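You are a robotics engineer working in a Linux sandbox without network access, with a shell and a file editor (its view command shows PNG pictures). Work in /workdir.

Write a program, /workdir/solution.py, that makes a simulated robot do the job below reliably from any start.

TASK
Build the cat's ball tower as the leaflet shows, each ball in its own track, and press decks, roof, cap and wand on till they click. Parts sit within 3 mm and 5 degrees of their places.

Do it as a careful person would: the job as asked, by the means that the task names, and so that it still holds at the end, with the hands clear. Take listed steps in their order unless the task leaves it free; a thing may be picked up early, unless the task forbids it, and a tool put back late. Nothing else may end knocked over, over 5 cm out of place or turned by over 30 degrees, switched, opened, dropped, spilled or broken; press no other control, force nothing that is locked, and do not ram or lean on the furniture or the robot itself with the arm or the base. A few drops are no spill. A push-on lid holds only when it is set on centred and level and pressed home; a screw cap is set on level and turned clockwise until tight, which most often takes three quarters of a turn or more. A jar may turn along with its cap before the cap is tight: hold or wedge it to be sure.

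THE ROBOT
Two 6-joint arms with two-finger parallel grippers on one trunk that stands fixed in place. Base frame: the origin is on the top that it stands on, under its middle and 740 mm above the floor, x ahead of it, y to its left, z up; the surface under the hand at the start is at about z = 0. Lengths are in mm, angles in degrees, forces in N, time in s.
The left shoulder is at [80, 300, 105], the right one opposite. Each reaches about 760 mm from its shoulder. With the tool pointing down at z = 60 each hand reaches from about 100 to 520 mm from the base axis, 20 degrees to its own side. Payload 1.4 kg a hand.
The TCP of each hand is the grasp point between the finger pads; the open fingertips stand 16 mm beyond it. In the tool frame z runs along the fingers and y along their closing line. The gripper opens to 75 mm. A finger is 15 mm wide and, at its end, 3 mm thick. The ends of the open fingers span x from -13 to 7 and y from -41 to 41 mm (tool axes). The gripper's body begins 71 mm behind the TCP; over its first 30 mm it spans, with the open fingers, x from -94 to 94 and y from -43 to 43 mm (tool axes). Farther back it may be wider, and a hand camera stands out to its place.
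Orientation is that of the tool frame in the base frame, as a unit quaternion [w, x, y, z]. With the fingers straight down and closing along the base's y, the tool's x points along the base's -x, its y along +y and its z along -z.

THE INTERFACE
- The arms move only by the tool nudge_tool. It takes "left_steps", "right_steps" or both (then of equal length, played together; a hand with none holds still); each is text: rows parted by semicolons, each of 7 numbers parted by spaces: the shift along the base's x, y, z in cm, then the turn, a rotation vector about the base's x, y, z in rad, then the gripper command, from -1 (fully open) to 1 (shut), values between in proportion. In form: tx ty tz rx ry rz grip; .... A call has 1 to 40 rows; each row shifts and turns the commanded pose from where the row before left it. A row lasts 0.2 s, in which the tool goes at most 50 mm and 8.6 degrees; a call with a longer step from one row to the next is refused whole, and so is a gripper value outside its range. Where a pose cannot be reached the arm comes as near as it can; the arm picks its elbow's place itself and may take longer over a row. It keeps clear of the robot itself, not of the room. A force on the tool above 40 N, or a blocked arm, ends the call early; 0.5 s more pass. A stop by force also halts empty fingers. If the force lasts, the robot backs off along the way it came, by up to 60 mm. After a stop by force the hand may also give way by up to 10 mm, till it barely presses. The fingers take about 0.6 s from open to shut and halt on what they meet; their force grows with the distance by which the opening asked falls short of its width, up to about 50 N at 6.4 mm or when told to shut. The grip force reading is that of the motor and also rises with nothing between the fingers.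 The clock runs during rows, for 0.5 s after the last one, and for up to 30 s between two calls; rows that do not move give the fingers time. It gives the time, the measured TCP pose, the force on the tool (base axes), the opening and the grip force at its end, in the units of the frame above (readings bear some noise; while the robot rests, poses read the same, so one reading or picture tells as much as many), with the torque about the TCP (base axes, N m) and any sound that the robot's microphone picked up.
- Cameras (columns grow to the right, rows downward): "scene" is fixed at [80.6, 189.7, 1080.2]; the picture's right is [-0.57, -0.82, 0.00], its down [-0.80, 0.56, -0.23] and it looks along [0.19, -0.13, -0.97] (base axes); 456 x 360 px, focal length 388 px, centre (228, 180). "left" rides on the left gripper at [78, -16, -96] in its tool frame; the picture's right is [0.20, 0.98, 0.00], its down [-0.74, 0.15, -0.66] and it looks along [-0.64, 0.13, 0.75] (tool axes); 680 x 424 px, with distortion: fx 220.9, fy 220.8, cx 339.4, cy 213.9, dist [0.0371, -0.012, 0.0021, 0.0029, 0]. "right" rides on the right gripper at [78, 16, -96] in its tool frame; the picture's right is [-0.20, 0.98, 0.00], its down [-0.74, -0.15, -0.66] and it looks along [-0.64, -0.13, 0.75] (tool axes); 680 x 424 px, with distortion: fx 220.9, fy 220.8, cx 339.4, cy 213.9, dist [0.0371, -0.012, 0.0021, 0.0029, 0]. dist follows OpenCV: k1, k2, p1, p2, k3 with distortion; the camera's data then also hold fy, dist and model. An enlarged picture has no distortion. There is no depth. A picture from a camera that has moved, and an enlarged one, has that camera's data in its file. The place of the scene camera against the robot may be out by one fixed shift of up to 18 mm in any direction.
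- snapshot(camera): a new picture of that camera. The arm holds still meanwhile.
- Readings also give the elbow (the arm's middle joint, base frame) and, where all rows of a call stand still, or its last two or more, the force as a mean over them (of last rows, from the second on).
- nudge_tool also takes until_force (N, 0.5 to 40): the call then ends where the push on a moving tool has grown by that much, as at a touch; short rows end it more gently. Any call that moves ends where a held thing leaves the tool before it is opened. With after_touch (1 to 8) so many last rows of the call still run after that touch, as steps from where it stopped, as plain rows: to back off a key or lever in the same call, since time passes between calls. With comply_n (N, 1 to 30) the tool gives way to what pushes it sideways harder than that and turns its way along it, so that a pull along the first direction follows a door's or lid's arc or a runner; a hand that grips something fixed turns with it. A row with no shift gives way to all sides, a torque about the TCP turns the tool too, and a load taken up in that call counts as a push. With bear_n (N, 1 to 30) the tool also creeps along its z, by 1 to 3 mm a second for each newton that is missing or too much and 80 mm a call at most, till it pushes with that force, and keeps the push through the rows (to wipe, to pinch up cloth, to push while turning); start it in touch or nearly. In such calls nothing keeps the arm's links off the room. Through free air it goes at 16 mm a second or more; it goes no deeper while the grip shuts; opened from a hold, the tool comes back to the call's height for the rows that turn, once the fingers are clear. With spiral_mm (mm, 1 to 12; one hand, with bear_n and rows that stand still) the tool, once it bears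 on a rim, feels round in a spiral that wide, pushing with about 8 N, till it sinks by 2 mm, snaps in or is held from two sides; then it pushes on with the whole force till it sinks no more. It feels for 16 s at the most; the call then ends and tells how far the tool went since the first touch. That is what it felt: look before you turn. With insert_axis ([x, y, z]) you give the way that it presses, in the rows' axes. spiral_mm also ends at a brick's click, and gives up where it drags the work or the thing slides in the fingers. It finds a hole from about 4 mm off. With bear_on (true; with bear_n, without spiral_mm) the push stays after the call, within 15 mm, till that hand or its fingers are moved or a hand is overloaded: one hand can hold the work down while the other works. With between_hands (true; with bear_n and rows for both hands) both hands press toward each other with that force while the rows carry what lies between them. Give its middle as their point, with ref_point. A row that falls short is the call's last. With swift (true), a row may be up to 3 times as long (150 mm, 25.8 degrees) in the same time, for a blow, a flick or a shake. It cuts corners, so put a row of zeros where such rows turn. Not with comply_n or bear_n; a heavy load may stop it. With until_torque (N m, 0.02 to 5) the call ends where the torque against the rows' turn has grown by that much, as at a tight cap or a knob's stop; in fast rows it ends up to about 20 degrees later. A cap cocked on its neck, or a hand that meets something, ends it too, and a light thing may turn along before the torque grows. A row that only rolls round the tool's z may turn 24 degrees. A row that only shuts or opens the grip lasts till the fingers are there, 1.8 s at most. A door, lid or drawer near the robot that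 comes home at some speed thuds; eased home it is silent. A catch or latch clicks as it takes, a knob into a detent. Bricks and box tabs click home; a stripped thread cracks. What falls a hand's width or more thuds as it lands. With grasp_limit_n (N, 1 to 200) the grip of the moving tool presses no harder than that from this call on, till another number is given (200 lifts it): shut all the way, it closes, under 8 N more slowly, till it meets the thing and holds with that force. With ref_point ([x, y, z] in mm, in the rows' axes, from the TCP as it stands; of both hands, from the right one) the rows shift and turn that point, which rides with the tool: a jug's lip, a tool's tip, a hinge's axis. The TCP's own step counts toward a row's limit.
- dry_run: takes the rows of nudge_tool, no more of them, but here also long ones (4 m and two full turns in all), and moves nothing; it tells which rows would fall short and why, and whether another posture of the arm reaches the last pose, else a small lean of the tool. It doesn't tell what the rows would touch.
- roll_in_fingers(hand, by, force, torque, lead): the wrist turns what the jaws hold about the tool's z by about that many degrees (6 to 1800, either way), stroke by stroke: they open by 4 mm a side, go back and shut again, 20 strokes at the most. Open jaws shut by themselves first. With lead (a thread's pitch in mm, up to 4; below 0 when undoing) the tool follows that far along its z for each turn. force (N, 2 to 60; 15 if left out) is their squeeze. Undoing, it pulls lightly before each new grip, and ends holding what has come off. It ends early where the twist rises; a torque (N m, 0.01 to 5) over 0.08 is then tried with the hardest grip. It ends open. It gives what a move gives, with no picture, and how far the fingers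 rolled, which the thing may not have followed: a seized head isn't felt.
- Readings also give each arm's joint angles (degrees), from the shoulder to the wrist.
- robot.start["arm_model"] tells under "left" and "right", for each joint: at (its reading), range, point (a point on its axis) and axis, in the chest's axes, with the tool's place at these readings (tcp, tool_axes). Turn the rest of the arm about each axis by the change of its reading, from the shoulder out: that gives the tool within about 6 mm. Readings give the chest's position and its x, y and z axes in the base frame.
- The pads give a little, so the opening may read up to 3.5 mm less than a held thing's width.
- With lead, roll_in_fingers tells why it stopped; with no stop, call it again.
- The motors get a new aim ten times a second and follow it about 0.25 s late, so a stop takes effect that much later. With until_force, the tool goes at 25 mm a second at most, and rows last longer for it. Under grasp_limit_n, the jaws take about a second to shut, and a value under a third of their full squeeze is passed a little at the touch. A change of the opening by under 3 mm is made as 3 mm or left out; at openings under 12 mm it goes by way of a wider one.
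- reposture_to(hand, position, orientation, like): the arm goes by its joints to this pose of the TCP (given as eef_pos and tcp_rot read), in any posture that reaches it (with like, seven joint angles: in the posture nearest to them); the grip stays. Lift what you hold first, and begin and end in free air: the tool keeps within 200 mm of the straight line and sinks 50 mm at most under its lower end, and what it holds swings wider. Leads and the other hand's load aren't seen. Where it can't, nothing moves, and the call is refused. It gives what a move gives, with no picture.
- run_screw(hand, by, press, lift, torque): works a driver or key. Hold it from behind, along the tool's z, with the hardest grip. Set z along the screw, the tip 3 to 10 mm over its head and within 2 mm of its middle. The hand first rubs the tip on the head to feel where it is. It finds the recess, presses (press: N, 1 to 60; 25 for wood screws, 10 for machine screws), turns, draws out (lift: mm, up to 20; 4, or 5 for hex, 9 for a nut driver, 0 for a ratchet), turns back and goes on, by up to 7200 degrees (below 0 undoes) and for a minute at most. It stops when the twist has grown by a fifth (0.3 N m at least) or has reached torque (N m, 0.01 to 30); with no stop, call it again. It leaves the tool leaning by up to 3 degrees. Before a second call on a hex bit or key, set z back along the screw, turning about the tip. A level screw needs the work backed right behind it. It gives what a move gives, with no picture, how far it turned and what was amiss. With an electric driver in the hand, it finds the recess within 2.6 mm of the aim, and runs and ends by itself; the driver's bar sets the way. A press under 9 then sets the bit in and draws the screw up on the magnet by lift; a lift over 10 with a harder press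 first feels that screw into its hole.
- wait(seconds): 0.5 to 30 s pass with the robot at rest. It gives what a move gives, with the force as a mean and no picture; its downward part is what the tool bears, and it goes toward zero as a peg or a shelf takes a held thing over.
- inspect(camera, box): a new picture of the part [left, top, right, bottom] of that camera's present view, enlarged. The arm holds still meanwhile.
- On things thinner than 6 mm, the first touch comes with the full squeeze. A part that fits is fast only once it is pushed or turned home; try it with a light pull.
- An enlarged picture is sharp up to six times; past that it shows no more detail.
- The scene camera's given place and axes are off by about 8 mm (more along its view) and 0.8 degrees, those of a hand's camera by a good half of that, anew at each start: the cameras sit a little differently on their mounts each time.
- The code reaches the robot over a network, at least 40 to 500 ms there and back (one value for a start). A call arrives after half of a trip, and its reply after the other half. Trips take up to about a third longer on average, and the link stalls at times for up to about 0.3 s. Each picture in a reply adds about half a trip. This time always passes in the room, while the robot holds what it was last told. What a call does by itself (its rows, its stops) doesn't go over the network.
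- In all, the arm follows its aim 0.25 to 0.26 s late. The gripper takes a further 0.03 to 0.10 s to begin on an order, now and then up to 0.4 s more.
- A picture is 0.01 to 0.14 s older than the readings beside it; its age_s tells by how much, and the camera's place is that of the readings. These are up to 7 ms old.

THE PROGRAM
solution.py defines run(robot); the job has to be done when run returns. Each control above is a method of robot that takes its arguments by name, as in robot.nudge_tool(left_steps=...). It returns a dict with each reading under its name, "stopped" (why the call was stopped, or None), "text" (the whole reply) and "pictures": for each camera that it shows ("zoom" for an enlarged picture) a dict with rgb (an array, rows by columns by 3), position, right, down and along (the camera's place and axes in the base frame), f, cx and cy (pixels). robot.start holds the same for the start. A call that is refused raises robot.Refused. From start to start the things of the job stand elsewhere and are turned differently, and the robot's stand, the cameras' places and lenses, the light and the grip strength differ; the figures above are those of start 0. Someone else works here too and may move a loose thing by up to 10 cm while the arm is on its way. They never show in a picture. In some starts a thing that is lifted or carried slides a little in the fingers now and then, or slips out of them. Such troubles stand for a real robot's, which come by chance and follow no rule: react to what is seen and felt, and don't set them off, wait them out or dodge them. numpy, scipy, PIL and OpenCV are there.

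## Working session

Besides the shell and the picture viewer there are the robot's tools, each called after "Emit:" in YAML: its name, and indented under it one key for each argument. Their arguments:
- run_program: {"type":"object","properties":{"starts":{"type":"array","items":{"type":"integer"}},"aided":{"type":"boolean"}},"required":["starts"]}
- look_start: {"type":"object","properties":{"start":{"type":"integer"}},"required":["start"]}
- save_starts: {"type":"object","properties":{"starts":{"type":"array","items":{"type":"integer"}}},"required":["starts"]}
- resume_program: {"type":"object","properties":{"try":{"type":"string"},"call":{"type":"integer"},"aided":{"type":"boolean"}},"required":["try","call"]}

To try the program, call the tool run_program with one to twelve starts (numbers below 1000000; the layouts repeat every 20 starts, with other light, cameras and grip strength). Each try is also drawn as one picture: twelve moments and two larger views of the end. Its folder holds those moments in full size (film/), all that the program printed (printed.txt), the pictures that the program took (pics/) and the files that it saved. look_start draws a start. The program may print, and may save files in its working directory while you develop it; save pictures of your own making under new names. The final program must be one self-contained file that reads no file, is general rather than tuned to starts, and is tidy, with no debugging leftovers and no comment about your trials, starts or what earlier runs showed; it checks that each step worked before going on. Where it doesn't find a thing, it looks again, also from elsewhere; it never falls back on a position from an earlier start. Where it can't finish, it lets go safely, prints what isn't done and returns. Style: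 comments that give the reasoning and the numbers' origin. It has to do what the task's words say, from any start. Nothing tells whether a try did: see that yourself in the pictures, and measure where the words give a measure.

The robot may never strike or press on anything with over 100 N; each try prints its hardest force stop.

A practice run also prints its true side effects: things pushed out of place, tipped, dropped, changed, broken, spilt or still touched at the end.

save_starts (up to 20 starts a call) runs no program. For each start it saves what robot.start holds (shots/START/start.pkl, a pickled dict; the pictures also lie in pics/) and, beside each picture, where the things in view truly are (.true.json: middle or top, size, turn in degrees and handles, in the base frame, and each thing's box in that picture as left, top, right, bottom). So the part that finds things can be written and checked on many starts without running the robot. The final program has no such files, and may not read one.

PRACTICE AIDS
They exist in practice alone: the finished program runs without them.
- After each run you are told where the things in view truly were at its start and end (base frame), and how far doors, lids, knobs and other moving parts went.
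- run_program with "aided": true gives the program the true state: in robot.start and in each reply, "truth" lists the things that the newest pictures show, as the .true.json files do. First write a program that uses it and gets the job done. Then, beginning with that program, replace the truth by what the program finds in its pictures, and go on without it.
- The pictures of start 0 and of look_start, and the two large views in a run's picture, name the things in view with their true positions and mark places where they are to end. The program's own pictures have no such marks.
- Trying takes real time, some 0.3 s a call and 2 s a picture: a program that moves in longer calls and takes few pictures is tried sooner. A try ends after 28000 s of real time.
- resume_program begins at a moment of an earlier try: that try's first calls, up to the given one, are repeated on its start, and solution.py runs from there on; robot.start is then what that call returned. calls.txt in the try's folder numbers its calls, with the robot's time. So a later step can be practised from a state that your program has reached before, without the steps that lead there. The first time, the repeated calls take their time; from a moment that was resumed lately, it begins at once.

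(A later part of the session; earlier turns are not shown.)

```bash
cd /workdir; wc -l dev/src/*.py solution.py; ls runs | tail -30
```

```text
    66 dev/src/0_head.py
   122 dev/src/1_parts.py
   330 dev/src/2_vision.py
   342 dev/src/3_arm.py
   183 dev/src/4_table.py
   445 dev/src/5_job.py
    67 dev/src/9_dbg.py
  1567 solution.py
  3122 total
008_start1
008_start2
009_start1
009_start2
009_start3
010_start1
011_start1
012_start1
013_start1
014_start1
015_start1
016_start1
017_start0
017_start14
017_start17
017_start2
017_start3
017_start8
018_start10
018_start11
018_start12
018_start13
018_start15
018_start18
018_start4
018_start5
018_start6
018_start7
018_start8
018_start9
```

```bash
cd /workdir; cat dev/src/0_head.py dev/src/1_parts.py
```

```text
"""Builds the cat's ball tower in the order of its leaflet.

The arms are soft and their readings lie up to 16 mm and 6 degrees from the truth, so every
grasp and every fit is steered by pictures. All parts are solids of revolution: a model of
their edges, fitted to one picture, gives place and axis. While one hand carries a part, the
other hand's camera watches part and tower from the side and measures the one against the other.

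Lengths are in mm, forces in N, angles in degrees unless they are rotation vectors (rad).
"""
import cv2
import numpy as np
from scipy.spatial.transform import Rotation

UP = np.array([0.0, 0.0, 1.0])
ZERO = np.zeros(3)


class Trouble(Exception):
    """A step did not work; it may be tried again."""


# ---------------------------------------------------------------- geometry

def unit(v):
    return v / np.linalg.norm(v, axis=-1, keepdims=True)


def length(v):
    return float(np.linalg.norm(v))


def turn(rotvec):
    return Rotation.from_rotvec(rotvec).as_matrix()


def rotvec(matrix):
    return Rotation.from_matrix(matrix).as_rotvec()


def swing(a, b):
    """Rotation vector of the shortest turn from direction a to direction b."""
    c = np.cross(a, b)
    s = length(c)
    return c * (np.arctan2(s, a @ b) / s) if s > 1e-9 else ZERO


def frame(axis):
    """Axes of a round thing whose own z points along axis."""
    return turn(swing(UP, axis))


def slant(axis, other=UP):
    return np.degrees(length(swing(other, axis)))


def at_height(p, z):
    return np.array([p[0], p[1], z], float)


def heading(azimuth):
    return np.array([np.cos(np.radians(azimuth)), np.sin(np.radians(azimuth)), 0.0])


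def stance(azimuth, tilt):
    """Tool axes with a level closing line and fingers tilted from straight down toward azimuth."""
    return Rotation.from_euler('ZY', [azimuth, -tilt], degrees=True).as_matrix() @ np.diag([-1.0, 1, -1])
# ---------------------------------------------------------------- the parts

class Solid:
    """A solid of revolution about z, from the corners (r, z) of one or more cross-sections."""
    CELL = 0.25

    def __init__(self, sections, ball=None):
        self.sections = [np.array(s, float) for s in sections]
        self.ball = ball                                  # (radius, height of its middle)
        self.radius, self.height = np.vstack(self.sections).max(0) if sections else (0, 0)
        grid = np.zeros((int(self.height / self.CELL) + 15, int(self.radius / self.CELL) + 5), np.uint8)
        for corners in self.sections:
            cv2.fillPoly(grid, [np.round(corners / self.CELL + [0, 10]).astype(np.int32)], 1)
        # Shaved by one cell, so that a face does not hide its own edge.
        self.grid = cv2.erode(grid, np.ones((3, 3), np.uint8))

    def hides(self, points, eye):
        """Which points does it hide from the eye? Both are given in its own frame."""
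        steps = np.arange(1.0, 260, 1.5)                  # finer than the 3 mm walls
        q = points[:, None] + steps[:, None] * unit(eye - points)[:, None]
        row = np.clip(q[..., 2] / self.CELL + 10.5, 0, self.grid.shape[0] - 1).astype(int)
        col = np.minimum(np.hypot(q[..., 0], q[..., 1]) / self.CELL + 0.5, self.grid.shape[1] - 1)
        return self.grid[row, col.astype(int)].any(1)

    def edges(self, eye, spacing):
        """Points and tangents on its creases and side outlines, in its own frame."""
        points, tangents = [], []
        bearing, away = np.arctan2(eye[1], eye[0]), np.hypot(eye[0], eye[1])
        for corners in self.sections:
            for (r, z), (r2, z2) in zip(corners, np.roll(corners, -1, 0)):
                if r > 1:
                    count = int(np.clip(2 * np.pi * r / spacing, 16, 120))
                    t = bearing + np.linspace(0, 2 * np.pi, count, endpoint=False)
                    points.append(np.c_[r * np.cos(t), r * np.sin(t), np.full(count, z)])
                    tangents.append(np.c_[-np.sin(t), np.cos(t), np.zeros(count)])
                if 1 < r == r2 < away and z2 - z > 3:
                    zs = np.linspace(z + 1, z2 - 1, int(np.clip((z2 - z) / spacing, 2, 30)))
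                    for t in bearing + np.array([-1, 1]) * np.arccos(r / away):
                        points.append(np.outer(zs, UP) + [r * np.cos(t), r * np.sin(t), 0])
                        tangents.append(np.tile(UP, (len(zs), 1)))
        if self.ball:
            r, z = self.ball
            sight = z * UP - eye
            a = unit(np.cross(UP, sight))
            b = np.cross(unit(sight), a)
            k = min(r / length(sight), 0.9)
            t = np.linspace(0, 2 * np.pi, 60, endpoint=False)[:, None]
            points.append(z * UP - k * k * sight + r * np.sqrt(1 - k * k) * (np.cos(t) * a + np.sin(t) * b))
            tangents.append(np.cos(t) * b - np.sin(t) * a)
        return np.vstack(points), np.vstack(tangents)


def sphere(r, z):
    return [(r * np.cos(t), z + r * np.sin(t)) for t in np.linspace(-np.pi / 2, np.pi / 2, 13)]


class Part:
    """What is known of a part beforehand. Heights count from its underside (a ball's middle).

    section, ball  its edges, measured in close-ups and scaled by its overall size
    hull           convex pieces of rings (r, z) that hold it
    patch          the pieces that show in its colour
    rest, seat     its height on the tray, and in the finished tower
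    lead           how far it overlaps the part below when seated
    hold, width    where the fingers take it, and the opening that they then read
    pad            the point between the fingers (tool frame) that goes on the hold
    tilt           the least tilt of the hand for that grasp
    squeeze        the limit of the grip force
    """

    def __init__(self, name, colour, section, hull, rest, seat, lead=0, hold=0, width=0, tilt=15,
                 pad=(0, 0, 8), squeeze=200, patch=None, ball=None, clicks=True):
        self.name, self.colour, self.hull, self.patch = name, colour, hull, patch or hull
        self.solid = Solid([section] if section else [], ball)
        self.rest, self.seat, self.lead, self.clicks = rest, seat, lead, clicks
        self.hold, self.width, self.tilt, self.squeeze = hold, width, tilt, squeeze
        self.pad = np.array(pad, float)
        self.radius, self.top = np.vstack(hull).max(0)
        self.bottom = np.vstack(hull)[:, 1].min()
        self.is_ball = not section
        self.is_wide = self.radius > 50


def deck(name, colour, radius, sole=0, **more):
    """Foot and decks: a rim, the 39 mm track, a plateau, the hub and its peg."""
    inner = radius - 41.7
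    section = [(0, -sole), (radius - 1.3, -sole), (radius, 1.3 - sole), (radius, 16.8), (radius - 2.9, 16.8),
               (radius - 2.9, 5.8), (inner, 5.8), (inner, 11.8), (inner - 1.8, 14), (25.3, 14), (25.3, 46),
               (16.8, 46), (16.8, 56), (14.9, 58), (0, 58)]
    hull = [[(radius, 0), (radius, 16.8)], [(25.3, 0), (25.3, 46)], [(16.8, 46), (16.8, 56), (14.9, 58)]]
    return Part(name, colour, section, hull, lead=12, hold=31, width=50.5, **more)


def ball(colour, carrier):
    part = Part(colour + ' ball', colour, None, [sphere(17.5, 0)], rest=21.5, seat=carrier.seat + 22.3,
                hold=2, width=33, squeeze=20, ball=(17.5, 0), clicks=False)
    part.track = carrier.radius - 22.3                    # radius of the middle of its track
    return part


FOOT = deck('foot', 'teal', 110, sole=2, rest=2, seat=2)  # a deck on a 2 mm sole
WIDE = deck('wide deck', 'orange', 95, rest=4, seat=48)
NARROW = deck('narrow deck', 'green', 80, rest=4, seat=94)
ROOF = Part('roof', 'teal',
            [(0, 0), (64.2, 0), (65, 0.8), (65, 4), (25.8, 16), (25.8, 39), (25, 40), (21.5, 40), (20.5, 39), (20.5, 17), (0, 17)],
            [[(65, 0), (65, 4), (26, 16)], [(26, 16), (26, 39), (25, 40)]],
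            rest=4, seat=140, lead=12, hold=30, width=50.5)
POT = Part('catnip pot', None, [(0, 0), (18.8, 0), (20, 1.2), (20, 48), (17.2, 48), (17.2, 34), (0, 34)],
           [[(20, 0), (20, 48)]], rest=4, seat=157, lead=23, hold=38, width=39, squeeze=25, clicks=False)
CAP = Part('cap', 'purple',
           [(0, 0), (15.4, 0), (16.4, 1), (16.4, 7), (20.9, 7), (20.9, 16), (20, 17), (7.9, 17), (7.9, 23),
            (4.9, 23), (4.9, 8), (0, 8)],
           [[(17, 0), (17, 7)], [(21, 7), (21, 16), (20, 17)], [(8, 17), (8, 23)]],
           rest=4, seat=198, lead=7, hold=18, width=40)
# The broad fingers cannot close on the wand's sleeve without meeting its ball, so they take the ball.
WAND = Part('wand', 'pink', [(0, 0), (3.9, 0), (3.9, 11.5), (7.9, 11.5), (7.9, 30), (3.9, 34), (0, 34)],
            [[(3.7, 0), (3.7, 11.5)], [(8, 11.5), (8, 30), (3.3, 34)], [(3.3, 34), (3.3, 81)], sphere(14, 94)],
            patch=[sphere(14, 94)], ball=(13.8, 94), rest=5, seat=209.5, lead=11.5,
            hold=94, width=24.5, pad=(-2, 0, 3), tilt=36)

# The leaflet's steps 2 to 10; step 1 is the foot, which stands ready.
STEPS = [ball('red', FOOT), WIDE, ball('blue', WIDE), NARROW, ball('yellow', NARROW), ROOF, POT, CAP, WAND]
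```

```bash
cd /workdir; cat dev/src/2_vision.py
```

```text
# ---------------------------------------------------------------- seeing

# Hue range and least saturation once the picture is balanced; the table's saturation stays under 0.3.
COLOURS = {'teal': (168, 208, 0.36), 'orange': (12, 38, 0.5), 'green': (80, 125, 0.38),
           'purple': (245, 305, 0.22), 'pink': (315, 355, 0.24), 'red': (350, 372, 0.5),
           'blue': (211, 240, 0.42), 'yellow': (40, 64, 0.48)}
TABLE_TINT = np.array([-0.13, 0, -0.12])                  # log of its red and blue over green in white light


class View:
    """A picture with its camera."""

    def __init__(self, picture, gains=(1, 1, 1)):
        self.picture, self.gains = picture, gains  #DBG
        self.eye = np.array(picture['position'], float)
        self.axes = turn(rotvec(np.array([picture['right'], picture['down'], picture['along']]).T))
        self.f = float(picture['f'])
        self.K = np.array([[self.f, 0, picture['cx']], [0, picture.get('fy', self.f), picture['cy']], [0, 0, 1.0]])
        self.dist = np.array(picture.get('dist', np.zeros(5)), float)
        self.soft = cv2.GaussianBlur(picture['rgb'].astype(np.float32) * np.float32(gains), (0, 0), 1.0)
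        self.hsv = cv2.cvtColor(self.soft / 255, cv2.COLOR_RGB2HSV)
        self.h, self.w = self.soft.shape[:2]

    def project(self, points):
        c = (np.atleast_2d(points) - self.eye) @ self.axes
        # What lies beside or behind the camera is sent just off the picture.
        c[:, 2] = np.maximum(c[:, 2], 0.45 * np.hypot(c[:, 0], c[:, 1]) + 1e-3)
        return cv2.projectPoints(c, ZERO, ZERO, self.K, self.dist)[0].reshape(-1, 2) - 0.5

    def rays(self, pixels):
        xy = cv2.undistortPoints(np.float64(pixels).reshape(-1, 1, 2) + 0.5, self.K, self.dist).reshape(-1, 2)
        return unit(np.c_[xy, np.ones(len(xy))] @ self.axes.T)

    def on_plane(self, pixels, z):
        rays = self.rays(pixels)
        return self.eye + rays * ((z - self.eye[2]) / np.minimum(rays[:, 2], -1e-3))[:, None]

    def within(self, pixels):
        return (pixels > 4).all(1) & (pixels < [self.w - 5, self.h - 5]).all(1)

    def sample(self, pixels):
        pixels = pixels.astype(np.float32)
        return cv2.remap(self.soft, pixels[..., 0], pixels[..., 1], cv2.INTER_LINEAR, borderMode=cv2.BORDER_REPLICATE)

    def plan(self, middle, reach, step):
        """The level square round middle as if seen from above: its points, colours, and which are in view."""
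        offsets = np.mgrid[-reach:reach:step, -reach:reach:step, :1].transpose(1, 2, 3, 0)[:, :, 0]
        pixels = self.project((middle + offsets).reshape(-1, 3))
        shape = offsets.shape[:2]
        return middle + offsets, self.sample(pixels.reshape(*shape, 2)) + 1, self.within(pixels).reshape(shape)

    def mask(self, colour):
        hue, sat, val = cv2.split(self.hsv)
        low, high, least = COLOURS[colour]
        mask = ((hue - low) % 360 < high - low) & (sat > least) & (sat * val > 0.05)
        return cv2.morphologyEx(mask.astype(np.uint8), cv2.MORPH_OPEN, np.ones((3, 3), np.uint8))

    def draw(self, pieces, p, axis):
        mask = np.zeros((self.h, self.w), np.uint8)
        for piece in pieces:
            pixels = np.clip(self.project(ring_points([piece], p, axis)), -5000, 5000)
            cv2.fillConvexPoly(mask, cv2.convexHull(np.round(pixels).astype(np.int32)), 1)
        return mask


def ring_points(pieces, p, axis):
    t = np.linspace(0, 2 * np.pi, 36, endpoint=False)
    rings = [np.c_[r * np.cos(t), r * np.sin(t), np.full(len(t), z)] for piece in pieces for r, z in piece]
    return p + np.vstack(rings) @ frame(axis).T


def contours(mask):
    found = cv2.findContours(mask, cv2.RETR_EXTERNAL, cv2.CHAIN_APPROX_NONE)[0]
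    return [c[:, 0] for c in found if len(c) > 20]


def white_balance(picture):
    """Gains that give the table its true tint. Of the pale things at its level it is the greenest."""
    view = View(picture)
    pixels = np.mgrid[0:view.w:4, 0:view.h:4].reshape(2, -1).T
    rgb = view.soft[pixels[:, 1], pixels[:, 0]] + 1
    x, y, _ = view.on_plane(pixels, 0).T
    pale = (x > 0) & (x < 700) & (abs(y) < 650) & (rgb[:, 1] > 70) & (rgb.min(1) > 0.55 * rgb.max(1))
    if pale.sum() < 100:
        return np.ones(3)
    tint = np.log(rgb[pale] / rgb[pale][:, 1:2])
    table = np.median(tint[tint[:, 0] <= np.percentile(tint[:, 0], 25)], 0)
    for _ in range(4):
        gap = np.linalg.norm(tint - table, axis=1)
        table = np.median(tint[gap <= max(0.06, gap.min())], 0)
    return np.exp(np.clip(TABLE_TINT - table, -0.2, 0.2))


class Fit:
    """Place and axis of a thing; share tells how much of the model the picture bears out."""

    def __init__(self, p, axis, share=0.0):
        self.p, self.axis, self.share = p, axis, share

    def raised(self, height):
        return Fit(self.p + height * self.axis, self.axis, self.share)


def share(fit):
    return fit.share


PHI = np.radians(np.arange(0, 360, 3.0))


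def outline_gap(pieces, eye, rays):
    """By how much each ray misses a solid (negative: cuts it), the normal and the point there.

    Seen along a ray, each convex piece is the hull of its rings; the gap to a hull is the
    largest gap to any of its tangent planes.
    """
    a = unit(np.cross(UP, rays) + [1e-9, 0, 0])
    b = np.cross(rays, a)
    nz = np.outer(b[:, 2], np.sin(PHI))
    nr = np.sqrt(1 - nz ** 2)
    reach = np.outer(a @ eye, np.cos(PHI)) + np.outer(b @ eye, np.sin(PHI))
    rows = np.arange(len(rays))
    gap, phi, ring = np.full(len(rays), np.inf), np.zeros(len(rays)), np.zeros((len(rays), 2))
    for piece in map(np.array, pieces):
        support = np.array([r * nr + z * nz for r, z in piece])
        gaps = reach - support.max(0)
        j = gaps.argmax(1)
        nearer = gaps[rows, j] < gap
        gap[nearer], phi[nearer] = gaps[rows, j][nearer], PHI[j][nearer]
        ring[nearer] = piece[support[:, rows, j].argmax(0)][nearer]
    normal = np.cos(phi)[:, None] * a + np.sin(phi)[:, None] * b
    touch = np.c_[ring[:, :1] * unit(normal[:, :2] + 1e-9), ring[:, 1]]
    return gap, normal, eye + ((touch - eye) * rays).sum(1)[:, None] * rays


def fit_outline(view, pieces, mask, guess, slack, lean):
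    """Coarse fit of a solid to the outline of a colour mask; slack (mm) and lean (rad) rate the guess."""
    p, axis = guess.p, guess.axis
    lines = contours(mask)
    if not lines:
        return Fit(p, axis)
    pixels = np.vstack(lines).astype(float)
    along = np.vstack([np.roll(c, -4, 0) - np.roll(c, 4, 0) for c in lines]) + 1e-6
    keep = np.flatnonzero(view.within(pixels))
    step = 1 + len(keep) // 350
    keep = keep[::step]
    if len(keep) < 12:
        return Fit(p, axis)
    normal = unit(np.c_[-along[keep, 1], along[keep, 0]])
    rays = view.rays(pixels[keep] + 0.3 * normal)
    outward = unit(view.rays(pixels[keep] + 1.3 * normal) - rays)
    prior = np.diag(1 / np.array([slack] * 3 + [lean] * 2) ** 2)
    fine = max(0.5, 1.1 * length(p - view.eye) / view.f)
    # The reach of each point shrinks step by step, so that fingers and other things drop out.
    for scale in np.r_[np.geomspace(max(0.5 * slack, fine), fine, 10), fine, fine]:
        R = frame(axis)
        gap, n, touch = outline_gap(pieces, (view.eye - p) @ R, rays @ R)
        n, touch = n @ R.T, touch @ R.T
        agree = (n * outward).sum(1) > 0.8
        weight = agree * np.maximum(0, 1 - (gap / (3 * scale)) ** 2) ** 2
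        weight *= 40 / max(weight.sum(), 40) / scale ** 2
        J = np.c_[n, np.cross(touch, n)[:, :2]]
        off = np.r_[p - guess.p, swing(guess.axis, axis)[:2]]
        move = np.linalg.solve(J.T @ (weight[:, None] * J) + prior, J.T @ (weight * gap) - prior @ off)
        p, axis = p + move[:3], turn([move[3], move[4], 0]) @ axis
    expected = sum(view.within(c).sum() for c in contours(view.draw(pieces, p, axis)))
    return Fit(p, axis, (agree & (abs(gap) < 2 * fine)).sum() * step / max(expected, 30))


def edge_peaks(view, pixels, normal, reach):
    """Along each normal: the offsets (px) of colour steps, and how clear each is (0 to 1)."""
    s = np.arange(-reach - 1.5, reach + 1.6, 0.5)
    side = np.c_[-normal[:, 1], normal[:, 0]]
    colours = np.mean([view.sample((pixels + k * side)[:, None] + s[:, None] * normal[:, None]) for k in (-2, 0, 2)], 0)
    slope = np.linalg.norm(colours[:, 2:] - colours[:, :-2], axis=2)
    before, here, after = slope[:, :-2], slope[:, 1:-1], slope[:, 2:]
    offset = s[2:-2] + 0.25 * np.clip((before - after) / np.minimum(before + after - 2 * here, -1e-6), -1, 1)
    # Grain makes steps of under 1 % a pixel; from 6 % on a step counts in full.
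    contrast = here / (np.linalg.norm(colours[:, 2:-2], axis=2) + 40)
    return offset, ((here > before) & (here >= after)) * np.clip((contrast - 0.01) / 0.05, 0, 1)


def visible_edges(view, solid, p, axis, others):
    R = frame(axis)
    eye = (view.eye - p) @ R
    points, tangents = solid.edges(eye, 6 * length(eye) / view.f)
    keep = view.within(view.project(p + points @ R.T))
    keep[keep] = ~solid.hides(points[keep], eye)
    points, tangents = p + points[keep] @ R.T, tangents[keep] @ R.T
    for other, fit in others:
        R = frame(fit.axis)
        keep = ~other.hides((points - fit.p) @ R, (view.eye - fit.p) @ R)
        points, tangents = points[keep], tangents[keep]
    return points, tangents


def fit_edges(view, solid, guess, slack=4.0, lean=0.06, others=()):
    """Fine fit of all visible edges, from a guess within about 2 mm; others may hide some."""
    p, axis = guess.p, guess.axis
    prior = np.diag(1 / np.array([slack] * 3 + [lean] * 2) ** 2)
    wide = np.clip(2 * view.f / length(p - view.eye), 2, 12)
    for widths in (np.geomspace(wide, wide / 2, 5), np.geomspace(wide / 2, 1, 6), np.ones(5)):
        points, tangents = visible_edges(view, solid, p, axis, others)
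        if len(points) < 15:
            return Fit(p, axis)
        pixels = view.project(points)
        along = unit(view.project(points + 0.2 * tangents) - pixels + 1e-9)
        normal = np.c_[-along[:, 1], along[:, 0]]
        n = np.stack([((view.project(points + 0.1 * e) - pixels) * normal).sum(1) / 0.1 for e in np.eye(3)], 1)
        J = np.c_[n, np.cross(points - p, n)[:, :2]]
        offset, clear = edge_peaks(view, pixels, normal, 3 * widths[0])
        off = np.r_[p - guess.p, swing(guess.axis, axis)[:2]]
        move = np.zeros(5)
        for width in widths:
            # Each point is shared out among the steps near it, or to none.
            match = clear * np.exp(-0.5 * ((offset - (J @ move)[:, None]) / width) ** 2)
            match /= match.sum(1, keepdims=True) + 0.3
            weight = match.sum(1)
            k = 40 / max(weight.sum(), 40) / (0.6 * width) ** 2
            move = np.linalg.solve(k * J.T @ (weight[:, None] * J) + prior, k * J.T @ (match * offset).sum(1) - prior @ off)
        p, axis = p + move[:3], turn([move[3], move[4], 0]) @ axis
    DBG.edges(view, pixels, weight > 0.3)  #DBG
    return Fit(p, axis, float(np.mean(weight > 0.3)))


def match_patch(view, pieces, mask, guess, reach):
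    """The guess, slid across the picture by up to reach (mm) to where its outline suits the mask best."""
    shrink = 4
    drawn = view.draw(pieces, guess.p, guess.axis)
    if drawn.sum() < 30:
        return guess
    middle = guess.p + guess.axis * np.vstack(pieces)[:, 1].mean()
    depth = max((middle - view.eye) @ view.axes[:, 2], 40)
    pad = int(np.clip(reach * view.f / depth / shrink, 1, 60))

    def small(image):
        return cv2.resize(image.astype(np.float32), None, fx=1 / shrink, fy=1 / shrink, interpolation=cv2.INTER_AREA)
    inside = small(drawn)
    band = max(1, int(0.15 * np.sqrt(inside.sum())))
    template = 2 * inside - cv2.dilate(inside, np.ones((2 * band + 1,) * 2, np.uint8))
    score = cv2.matchTemplate(np.pad(small(mask), pad), template, cv2.TM_CCORR)
    dv, du = np.mgrid[-pad:pad + 1, -pad:pad + 1]
    best = np.argmax(score * (1 - 0.08 * np.hypot(du, dv) / pad))
    shift = view.axes[:, :2] @ [du.flat[best], dv.flat[best]] * shrink * depth / view.f
    return Fit(guess.p + shift, guess.axis)


def spot_pot(view, guess, reach, step):
    """Coarse fits of the pot near a guess. White on a pale tray, it has no colour of its own,
    but from any side its rim is a pale ring round a darker inside."""
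    points, rgb, seen = view.plan(guess.raised(POT.top).p, reach + 25, step)
    pale = np.log(rgb.min(2)) * seen
    light = np.log(cv2.blur(rgb.max(2), (3, 3)))

    def at(image, offset):
        shift = np.c_[np.eye(2), -offset[1::-1] / step]
        return cv2.warpAffine(image.astype(np.float32), shift, image.shape[::-1], borderMode=cv2.BORDER_REPLICATE)
    # An error of 15 mm in the camera's height changes the ring's size by 8 %. The rim is at least
    # 30 % lighter than the inside; more does not count, so that the ring has to be whole.
    scales = np.array([0.92, 1, 1.08])
    scores = np.array([np.mean([np.clip(at(pale, 18.6 * scale * way) - at(light, 14.5 * scale * way), -0.3, 0.3) / 0.3
                                for way in map(heading, range(0, 360, 20))], 0) for scale in scales])
    scores = np.array([cv2.blur(score, (3, 3)) for score in scores])
    best = scores.max(0)
    peaks = np.argwhere((best > 0.2) & (best == cv2.dilate(best, np.ones((int(20 / step),) * 2, np.uint8))))
    fits = [Fit(view.eye + (points[i, j] - view.eye) / scales[scores[:, i, j].argmax()], guess.axis, best[i, j]) for i, j in peaks]
    return sorted((fit.raised(-POT.top) for fit in fits), key=share, reverse=True)[:3]


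def fit_part(view, part, guess, slack, lean, others=(), close=()):
    """Fits a part that lies within about twice slack of the guess: by its colour, then by its edges.

    close are further guesses, good enough to start on the edges at once.
    """
    lean = 1e-4 if part.is_ball else lean
    if part is POT:
        coarse = spot_pot(view, guess, 2 * slack, 1)
    else:
        mask = view.mask(part.colour)
        # Only the outline of a wide part tells its axis.
        coarse = [fit_outline(view, part.patch, mask, start, min(slack, 10), lean if part.is_wide else 1e-3)
                  for start in (guess, match_patch(view, part.patch, mask, guess, 2 * slack))]
    starts = list(close) + [fit for fit in coarse if fit.share > max(0.15, 0.8 * max(map(share, coarse)))]
    if not starts:
        return Fit(guess.p, guess.axis)
    fine = max((fit_edges(view, part.solid, start, lean=lean, others=others) for start in starts), key=share)
    return fit_edges(view, part.solid, fine, lean=lean, others=others)


def spot(view, part, z):
    """The likeliest places where a picture may show a part upright at height z, as coarse fits."""
    if part is POT:
        ahead = at_height(view.eye + 200 * unit(view.axes[:, 2] * [1, 1, 0]), z)
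        return [fit for fit in spot_pot(view, Fit(ahead, UP), 350, 1.5) if fit.share > 0.45 and on_table(fit.p)]
    mask = cv2.morphologyEx(view.mask(part.colour), cv2.MORPH_CLOSE, np.ones((3, 3), np.uint8))
    _, labels, stats, middles = cv2.connectedComponentsWithStats(mask)
    level = np.vstack(part.patch)[:, 1]
    level = 15 if part.is_wide else level.mean()
    found = []
    for k in np.argsort(-stats[1:, cv2.CC_STAT_AREA])[:25] + 1:
        area = stats[k, cv2.CC_STAT_AREA]
        p = view.on_plane(middles[k], z + level)[0] - level * UP
        if area < 20 or not on_table(p):
            continue
        expected = view.draw(part.patch, p, UP).sum()
        if not 0.3 * expected < area < 1.8 * expected:
            continue
        fit = fit_outline(view, part.patch, (labels == k).astype(np.uint8), Fit(p, UP), 8 + 0.3 * part.radius, 0.02)
        # A thing of another size fits only at another height.
        allowed = 12 + 0.06 * length(p - view.eye)
        fit.share *= np.exp(-0.5 * ((fit.p[2] - z) / allowed) ** 2)
        middle = view.on_plane(view.project(fit.p + level * UP), z + level)[0]
        if fit.share > 0.25 and on_table(middle):
            found.append(Fit(at_height(middle, z), UP, fit.share))
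    return sorted(found, key=share, reverse=True)[:3]


def on_table(p):
    return 60 < p[0] < 620 and abs(p[1]) < 680


def tray_rim(view, p):
    """Points within 70 mm of p where the beige tray borders on the green table."""
    points, rgb, seen = view.plan(at_height(p, 8), 70, 3)
    pale = seen & (rgb.min(2) > 0.6 * rgb.max(2)) & (rgb[..., 1] > 45)
    redness = np.log(rgb[..., 0] / rgb[..., 1])
    square = np.ones((3, 3), np.uint8)
    table, tray = (cv2.morphologyEx((pale & kind).astype(np.uint8), cv2.MORPH_OPEN, square)
                   for kind in (redness < -0.08, redness > -0.04))
    return points[(tray & cv2.dilate(table, square, iterations=2)) > 0]
```

```bash
cd /workdir; cat dev/src/3_arm.py
```

```text
# ---------------------------------------------------------------- the arms

class Chain:
    """One arm's kinematics, from the model that the robot gives. Joint angles are in rad."""
    JOINTS = [0, 1, 3, 4, 5, 6]                           # the third of the seven readings is no joint

    def __init__(self, model, chest):
        self.home = np.radians(model['at'])[self.JOINTS]
        self.limits = np.radians(np.array(model['range']) + [0.5, -0.5])[self.JOINTS]
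        self.limits[2, 0] = np.radians(22)                # at 14 degrees the elbow is stretched out
        self.points = np.array(model['point'])[self.JOINTS] + chest
        self.axes = unit(np.array(model['axis'])[self.JOINTS])
        self.tcp = np.array(model['tcp']) + chest
        self.tool = turn(rotvec(np.array(model['tool_axes']).T))

    def pose(self, q):
        """TCP, tool axes and Jacobian."""
        R, t, axes, points = np.eye(3), ZERO, [], []
        for point, axis, step in zip(self.points, self.axes, turn(self.axes * (q - self.home)[:, None])):
            axes.append(R @ axis)
            points.append(R @ point + t)
            R, t = R @ step, t + R @ (point - step @ point)
        p = R @ self.tcp + t
        return p, R @ self.tool, np.vstack([np.cross(axes, p - np.array(points)).T, np.transpose(axes)])

    def solve(self, p, R, q=None):
        """Joint angles for a pose, found from q or with the elbow up; None if there are none."""
        if q is None:
            q = self.home.copy()
            q[0] = np.arctan2(*(p - self.points[0])[1::-1])
        scale = np.array([1, 1, 1, 200, 200, 200])        # 1 rad counts as 200 mm, the hand's length
        for _ in range(30):
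            here, axes, J = self.pose(q)
            miss = scale * np.r_[p - here, rotvec(R @ axes.T)]
            if length(miss) < 0.02:
                return q
            J = scale[:, None] * J
            step = np.linalg.solve(J.T @ J + 30 * np.eye(6), J.T @ miss)
            q = q + step * min(1, 0.4 / length(step))
        return None

    def room(self, q):
        """Degrees to the nearest end of a joint's range."""
        return -np.inf if q is None else np.degrees(min((q - self.limits[:, 0]).min(), (self.limits[:, 1] - q).min()))


# Measured with small steps to and fro: how far each joint's aim has to lead before it breaks loose.
# Once it slides, it trails by 0.6 of that.
BAND = np.radians([0.55, 1.4, 1.3, 1.3, 0.8, 0.8])
TRAIL = 0.6
# With these directions of all joints at once the hand comes down from 18 mm above, almost plumb.
DOWNWARD = BAND * [1, 1, 1, -1, 1, -1]
RUN_UP = [-2, -2, -1.3, -0.6, 0, 0.4, TRAIL, TRAIL, 0]
STIFFNESS = 1000 * np.array([80, 80, 80, 10, 10, 10.0])   # N mm per rad, from force against deflection
# A fingertip's corner as the hand's camera sees it with the gripper open (tool frame).
FINGERTIP = np.array([1.5, 41.0, 15.0])


def hand_points(opening):
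    """Points on the edges of fingers, body and camera (tool frame), and on the fingertips' way."""
    points = [(x, y, 15) for x in (-6, 6) for y in np.linspace(-opening / 2, opening / 2, 9)]
    for s in np.linspace(0, 1, 7):
        half = (1 - s) * (opening / 2 + 3.5) + s * 43
        points += [(x, y, 15 - 86 * s) for x in (7, -6 - 88 * s) for y in (-half, half)]
    return np.array(points + [(x, y, z) for x in (64, 92) for y in (-30, 0, 30) for z in (-110, -82)])


class Arm:
    """One arm with its camera.

    The robot takes steps from its last aim, which friction and weight (sag) part from the pose
    read. The pose read differs again from the true one. That error stems mostly from the joints
    beyond the shoulder, so it is kept in the tool frame (lean, shift) and renewed whenever a level
    thing of known height is seen. p and R are the pose with this error taken out.
    """

    def __init__(self, robot, side):
        self.robot, self.side = robot, side
        self.chain = Chain(robot.start['arm_model'][side], np.array(robot.start['chest position']))
        self.base = at_height(self.chain.points[0], 0)
        self.lean, self.shift, self.sag = np.eye(3), ZERO, np.zeros(6)
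        self.mount, self.mount_known, self.backdrop = ZERO, False, 0.0
        self.grip, self.clicked = -1.0, False
        self.load, self.hold = None, None                 # the part in the fingers, and its Fit in the tool frame
        self.source, self.tilt = None, 0                  # where and how it took that part
        self.tower = None                                 # the tower as this arm's readings have it
        self.take(robot.start)
        self.resync()
        picture = robot.start['pictures'][side]
        self.gains = white_balance(picture)
        self.lens = View(picture)
        self.camera_at = (self.lens.eye - self.read_p) @ self.read_R
        self.camera_axes = self.read_R.T @ self.lens.axes

    # -- readings

    def take(self, reading):
        self.reading = reading  #DBG
        w, x, y, z = reading[self.side + '_tcp_rot']
        self.read_R = Rotation.from_quat([x, y, z, w]).as_matrix()
        self.read_p = np.array(reading[self.side + '_eef_pos'], float)
        q = np.radians(reading[self.side + '_joint angles'])[Chain.JOINTS]
        exact = self.chain.solve(self.read_p, self.read_R, q)
        self.q = q if exact is None else exact
        self.width = reading[self.side + '_grip_width']
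        self.force = np.array(reading[self.side + '_contact_force'], float)

    def listen(self, reply):
        heard = reply['text'].partition('heard:')[2]
        self.clicked |= 'snap' in heard or 'click' in heard

    def resync(self):
        """At the start and after a call that was cut short, the robot's aim is the pose read."""
        self.aim, self.aim_p, self.aim_R = self.q, self.read_p, self.read_R

    @property
    def p(self):
        return self.read_p + self.read_R @ self.shift

    @property
    def R(self):
        return self.read_R @ self.lean

    @property
    def carried(self):
        return Fit(self.p + self.R @ self.hold.p, self.R @ self.hold.axis)

    @carried.setter
    def carried(self, fit):
        self.hold = Fit((fit.p - self.p) @ self.R, fit.axis @ self.R)

    def shifted_holds(self):
        """Guesses for the load, which may have swung about the closing line."""
        grasp = self.carried.raised(self.load.hold)
        return [Fit(grasp.p, turn(angle * self.R[:, 1]) @ grasp.axis).raised(-self.load.hold)
                for angle in np.radians([0, -3, 3, -6, 6])]

    def has_load(self):
        return self.load is not None and abs(self.width - self.load.width) < 5

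    # -- poses

    def bearing(self, p):
        return np.degrees(np.arctan2(*(p - self.base)[1::-1]))

    def distance(self, p):
        return length((p - self.base)[:2])

    def pose(self, q):
        p, R, _ = self.chain.pose(q)
        return p + R @ self.shift, R @ self.lean

    def solve(self, p, R):
        R = R @ self.lean.T
        return self.chain.solve(p - R @ self.shift, R)

    def reaches(self, p, R, margin=5):
        return self.chain.room(self.solve(p, R)) > margin

    def joints(self, p, R, give=0):
        """Joint angles for a pose; the hand may tilt outward by up to give degrees more to get there."""
        for extra in np.radians(np.arange(0, give + 1, 3)):
            q = self.solve(p, turn(extra * heading(self.bearing(p) - 90)) @ R)
            if self.chain.room(q) > (2 if give else 0):
                return q
        raise Trouble(f'the {self.side} arm does not reach that far')

    def above(self, p, R, z):
        """Joint angles over p at height z, or None. Close to its base the arm has to stretch out to get high."""
        for out in np.arange(0, max(260 - self.distance(p), 1), 20):
            try:
                return self.joints(at_height(p, z) + out * heading(self.bearing(p)), R, give=51)
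            except Trouble:
                continue
        return None

    # -- moving

    def run(self, aims, **options):
        """Sends one row for each set of joint angles."""
        for start in range(0, len(aims), 40):
            rows, before = [], (self.aim, self.aim_p, self.aim_R)
            for aim in aims[start:start + 40]:
                self.aim = np.clip(aim, *self.chain.limits.T)
                p, R, _ = self.chain.pose(self.aim)
                rows.append(' '.join(f'{v:.5f}' for v in (*(p - self.aim_p) / 10, *rotvec(R @ self.aim_R.T), self.grip)))
                self.aim_p, self.aim_R = p, R
            try:
                reply = self.robot.nudge_tool(**{self.side + '_steps': ';'.join(rows)}, **options)
            except self.robot.Refused as refusal:
                self.aim, self.aim_p, self.aim_R = before
                raise Trouble(f'a move of the {self.side} arm was refused ({refusal})')
            self.take(reply)
            self.listen(reply)
            DBG.call(self, rows, options)  #DBG
            if reply['stopped'] or 'out of reach' in reply['text']:
                self.resync()
                raise Trouble(f"the {self.side} arm stopped short ({reply['stopped'] or 'out of reach'})")

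    def ramp(self, start, end, step=30.0):
        """Joint angles from start to end, easing in and out; step is the longest row (mm)."""
        (p0, R0), (p1, R1) = self.pose(start), self.pose(end)
        turning = max(length(rotvec(R1 @ R0.T)), abs(end - start).max())
        count = int(np.ceil(1.5 * max(length(p1 - p0) / step, turning / 0.1, 0.01)))
        t = np.arange(1, count + 1) / count
        return [start + s * (end - start) for s in t * t * (3 - 2 * t)]

    def route(self, start, end, step=30.0):
        """Like ramp, but the TCP's distance from the base and its height change evenly."""
        first, last = (np.array([self.distance(p), self.bearing(p), p[2]]) for p, _, _ in map(self.chain.pose, (start, end)))
        path = []
        for q in self.ramp(start, end, step):
            r, azimuth, z = first + length(q - start) / (length(end - start) + 1e-9) * (last - first)
            exact = self.chain.solve(self.base + r * heading(azimuth) + z * UP, self.chain.pose(q)[1], q)
            path.append(q if exact is None else exact)
        return path

    def glide(self, stations, step=30.0):
        """Goes through the stations (joint angles), each joint's aim leading by what it trails."""
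        aims, here = [], self.q
        for q in stations:
            lead = TRAIL * np.clip(2 * (q - here), -BAND, BAND) - self.sag
            if not aims:
                aims = self.ramp(self.aim, here + lead)
            aims += [a + lead for a in self.route(here, q, step)]
            here = q
        self.run(aims + [aims[-1], here - self.sag])

    def rise(self, height):
        q = self.above(self.p, self.R, self.p[2] + height)
        if q is not None:
            self.glide([q], 10)

    def approach(self, p, R):
        """Comes down on a pose close by. All joints slide the same way each time, so friction
        repeats to half a millimetre, and what is left of the miss can be learnt as sag."""
        aim = self.joints(p, R) - self.sag
        self.run(self.route(self.aim, aim + RUN_UP[0] * DOWNWARD, 20) + [aim + k * DOWNWARD for k in RUN_UP])
        self.sag = np.clip(self.sag + 0.7 * (self.q - aim - self.sag), -2 * BAND, 2 * BAND)

    def dip(self, depth):
        """Lowers the hand by the shoulder alone; friction holds all other joints still."""
        lever = -self.chain.pose(self.q)[2][2, 1]
        end = self.aim + np.eye(6)[1] * (depth / lever + TRAIL * BAND[1])
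        self.run(list(np.linspace(self.aim, end, 6)[1:]))

    def drift_of_dip(self):
        """Level shift of the hand for each millimetre of a dip."""
        way = self.chain.pose(self.q)[2][:3, 1]
        return at_height(way / -way[2], 0)

    def leaning_on(self, q, point, force):
        """The aim that pushes straight down on a point from joint angles q. Each joint leads by its
        torque over its stiffness; a plain step down would also push the tower sideways."""
        push = -force * UP
        return q + self.chain.pose(q)[2].T @ np.r_[push, np.cross(point - self.pose(q)[0], push)] / STIFFNESS

    def can_push(self, p, R, point, force):
        return self.chain.room(self.leaning_on(self.solve(p, R), point, force)) > 0

    def bear_down(self, rest, point, force):
        end = self.leaning_on(rest, point, force) - self.sag
        self.run(self.ramp(self.aim, end, 12) + [end])

    def set_fingers(self, width, **options):
        self.grip = float(np.clip(1 - width / 37.5, -1, 1))
        self.run([self.aim] * 2, **options)

    def is_free_to(self, q):
        """Asks the robot whether it can take that posture without meeting itself."""
        p, R, _ = self.chain.pose(q)
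        row = ' '.join(f'{v:.4f}' for v in (*(p - self.aim_p) / 10, *rotvec(R @ self.aim_R.T), self.grip))
        return 'fall short' not in self.robot.dry_run(**{self.side + '_steps': row})['text']

    # -- looking

    @property
    def eye(self):
        return self.p + self.R @ (self.camera_at + self.mount)

    def place_camera(self, view):
        view.eye, view.axes = self.eye, self.R @ self.camera_axes
        return view

    def look(self, points=None):
        """A picture from the hand's camera, enlarged to the given points."""
        if points is None:
            reply = self.robot.snapshot(camera=self.side)
        else:
            lens = self.place_camera(self.lens)
            size = np.array([lens.w, lens.h])
            pixels = np.clip(lens.project(points), 0, size)
            half = np.clip(((pixels.max(0) - pixels.min(0)) / size).max(), 1 / 5, 0.95) * size / 2
            middle = np.clip((pixels.max(0) + pixels.min(0)) / 2, half, size - half)
            reply = self.robot.inspect(camera=self.side, box=[float(v) for v in np.r_[middle - half, middle + half]])
        DBG.truth(reply)  #DBG
        self.listen(reply)
        return self.place_camera(View(reply['pictures'][self.side if points is None else 'zoom'], self.gains))

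    def level_by(self, fit, z, upright=True):
        """Renews shift from a thing that stands at height z, and lean if its axis was seen well."""
        righting = turn(swing(fit.axis, UP)) if upright else np.eye(3)
        place = self.p + righting @ (fit.p - self.p)
        self.lean = self.read_R.T @ righting @ self.R
        self.shift = self.shift + (z - place[2]) * UP @ self.read_R
        return Fit(at_height(place, z), UP, fit.share)

    def measure_mount(self):
        """Adds a picture of the open fingertips, which tell where the camera really sits.

        The fingers are dark in every picture and any background is light in some, so the lightest
        value of each pixel is kept. The place counts as known once two results in a row agree.
        """
        if self.mount_known or self.grip > -1:
            return
        tips = np.array([FINGERTIP, FINGERTIP * [1, -1, 1]])
        last, self.mount = self.mount, ZERO
        view = self.look(np.vstack([self.p + (tips + [x, y, 0]) @ self.R.T for x in (-25, 20) for y in (-16, 16)]))
        self.mount = last
        self.backdrop = np.maximum(self.backdrop, view.hsv[..., 2])
        DBG.save(view, 'mount')  #DBG
        lines = []
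        for tip in tips:
            u, v = view.project(self.p + self.R @ tip)[0]
            mm = view.f / ((self.p + self.R @ tip - view.eye) @ view.axes[:, 2])
            left, top = int(max(u - 14 * mm, 0)), int(max(v - 12 * mm, 0))
            patch = self.backdrop[top:int(v + 18 * mm), left:int(u + 14 * mm)]
            dark = (patch < np.percentile(patch, [5, 70]) @ [0.7, 0.3]).astype(np.uint8)
            count, labels = cv2.connectedComponents(cv2.morphologyEx(dark, cv2.MORPH_OPEN, np.ones((7, 7), np.uint8)))
            if not labels[-1].any():
                return
            # The finger comes in from the bottom of the picture; its last 2.5 mm are the tip.
            rows, cols = np.nonzero(labels == np.bincount(labels[-1], minlength=count)[1:].argmax() + 1)
            end = rows <= rows.min() + 2.5 * mm
            ray = view.rays([left + cols[end].mean(), top + rows[end].mean()])[0] @ self.R
            lines.append((np.eye(3) - np.outer(ray, ray), tip))
        eye = np.linalg.solve(sum(across for across, _ in lines), sum(across @ tip for across, tip in lines))
        miss = max(length(across @ (eye - tip)) for across, tip in lines)
        DBG.say('mount', self.side, eye - self.camera_at, miss)  #DBG
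        if miss < 0.7 and length(eye - self.camera_at) < 15:
            self.mount = eye - self.camera_at
            self.mount_known = length(self.mount - last) < 0.7
```

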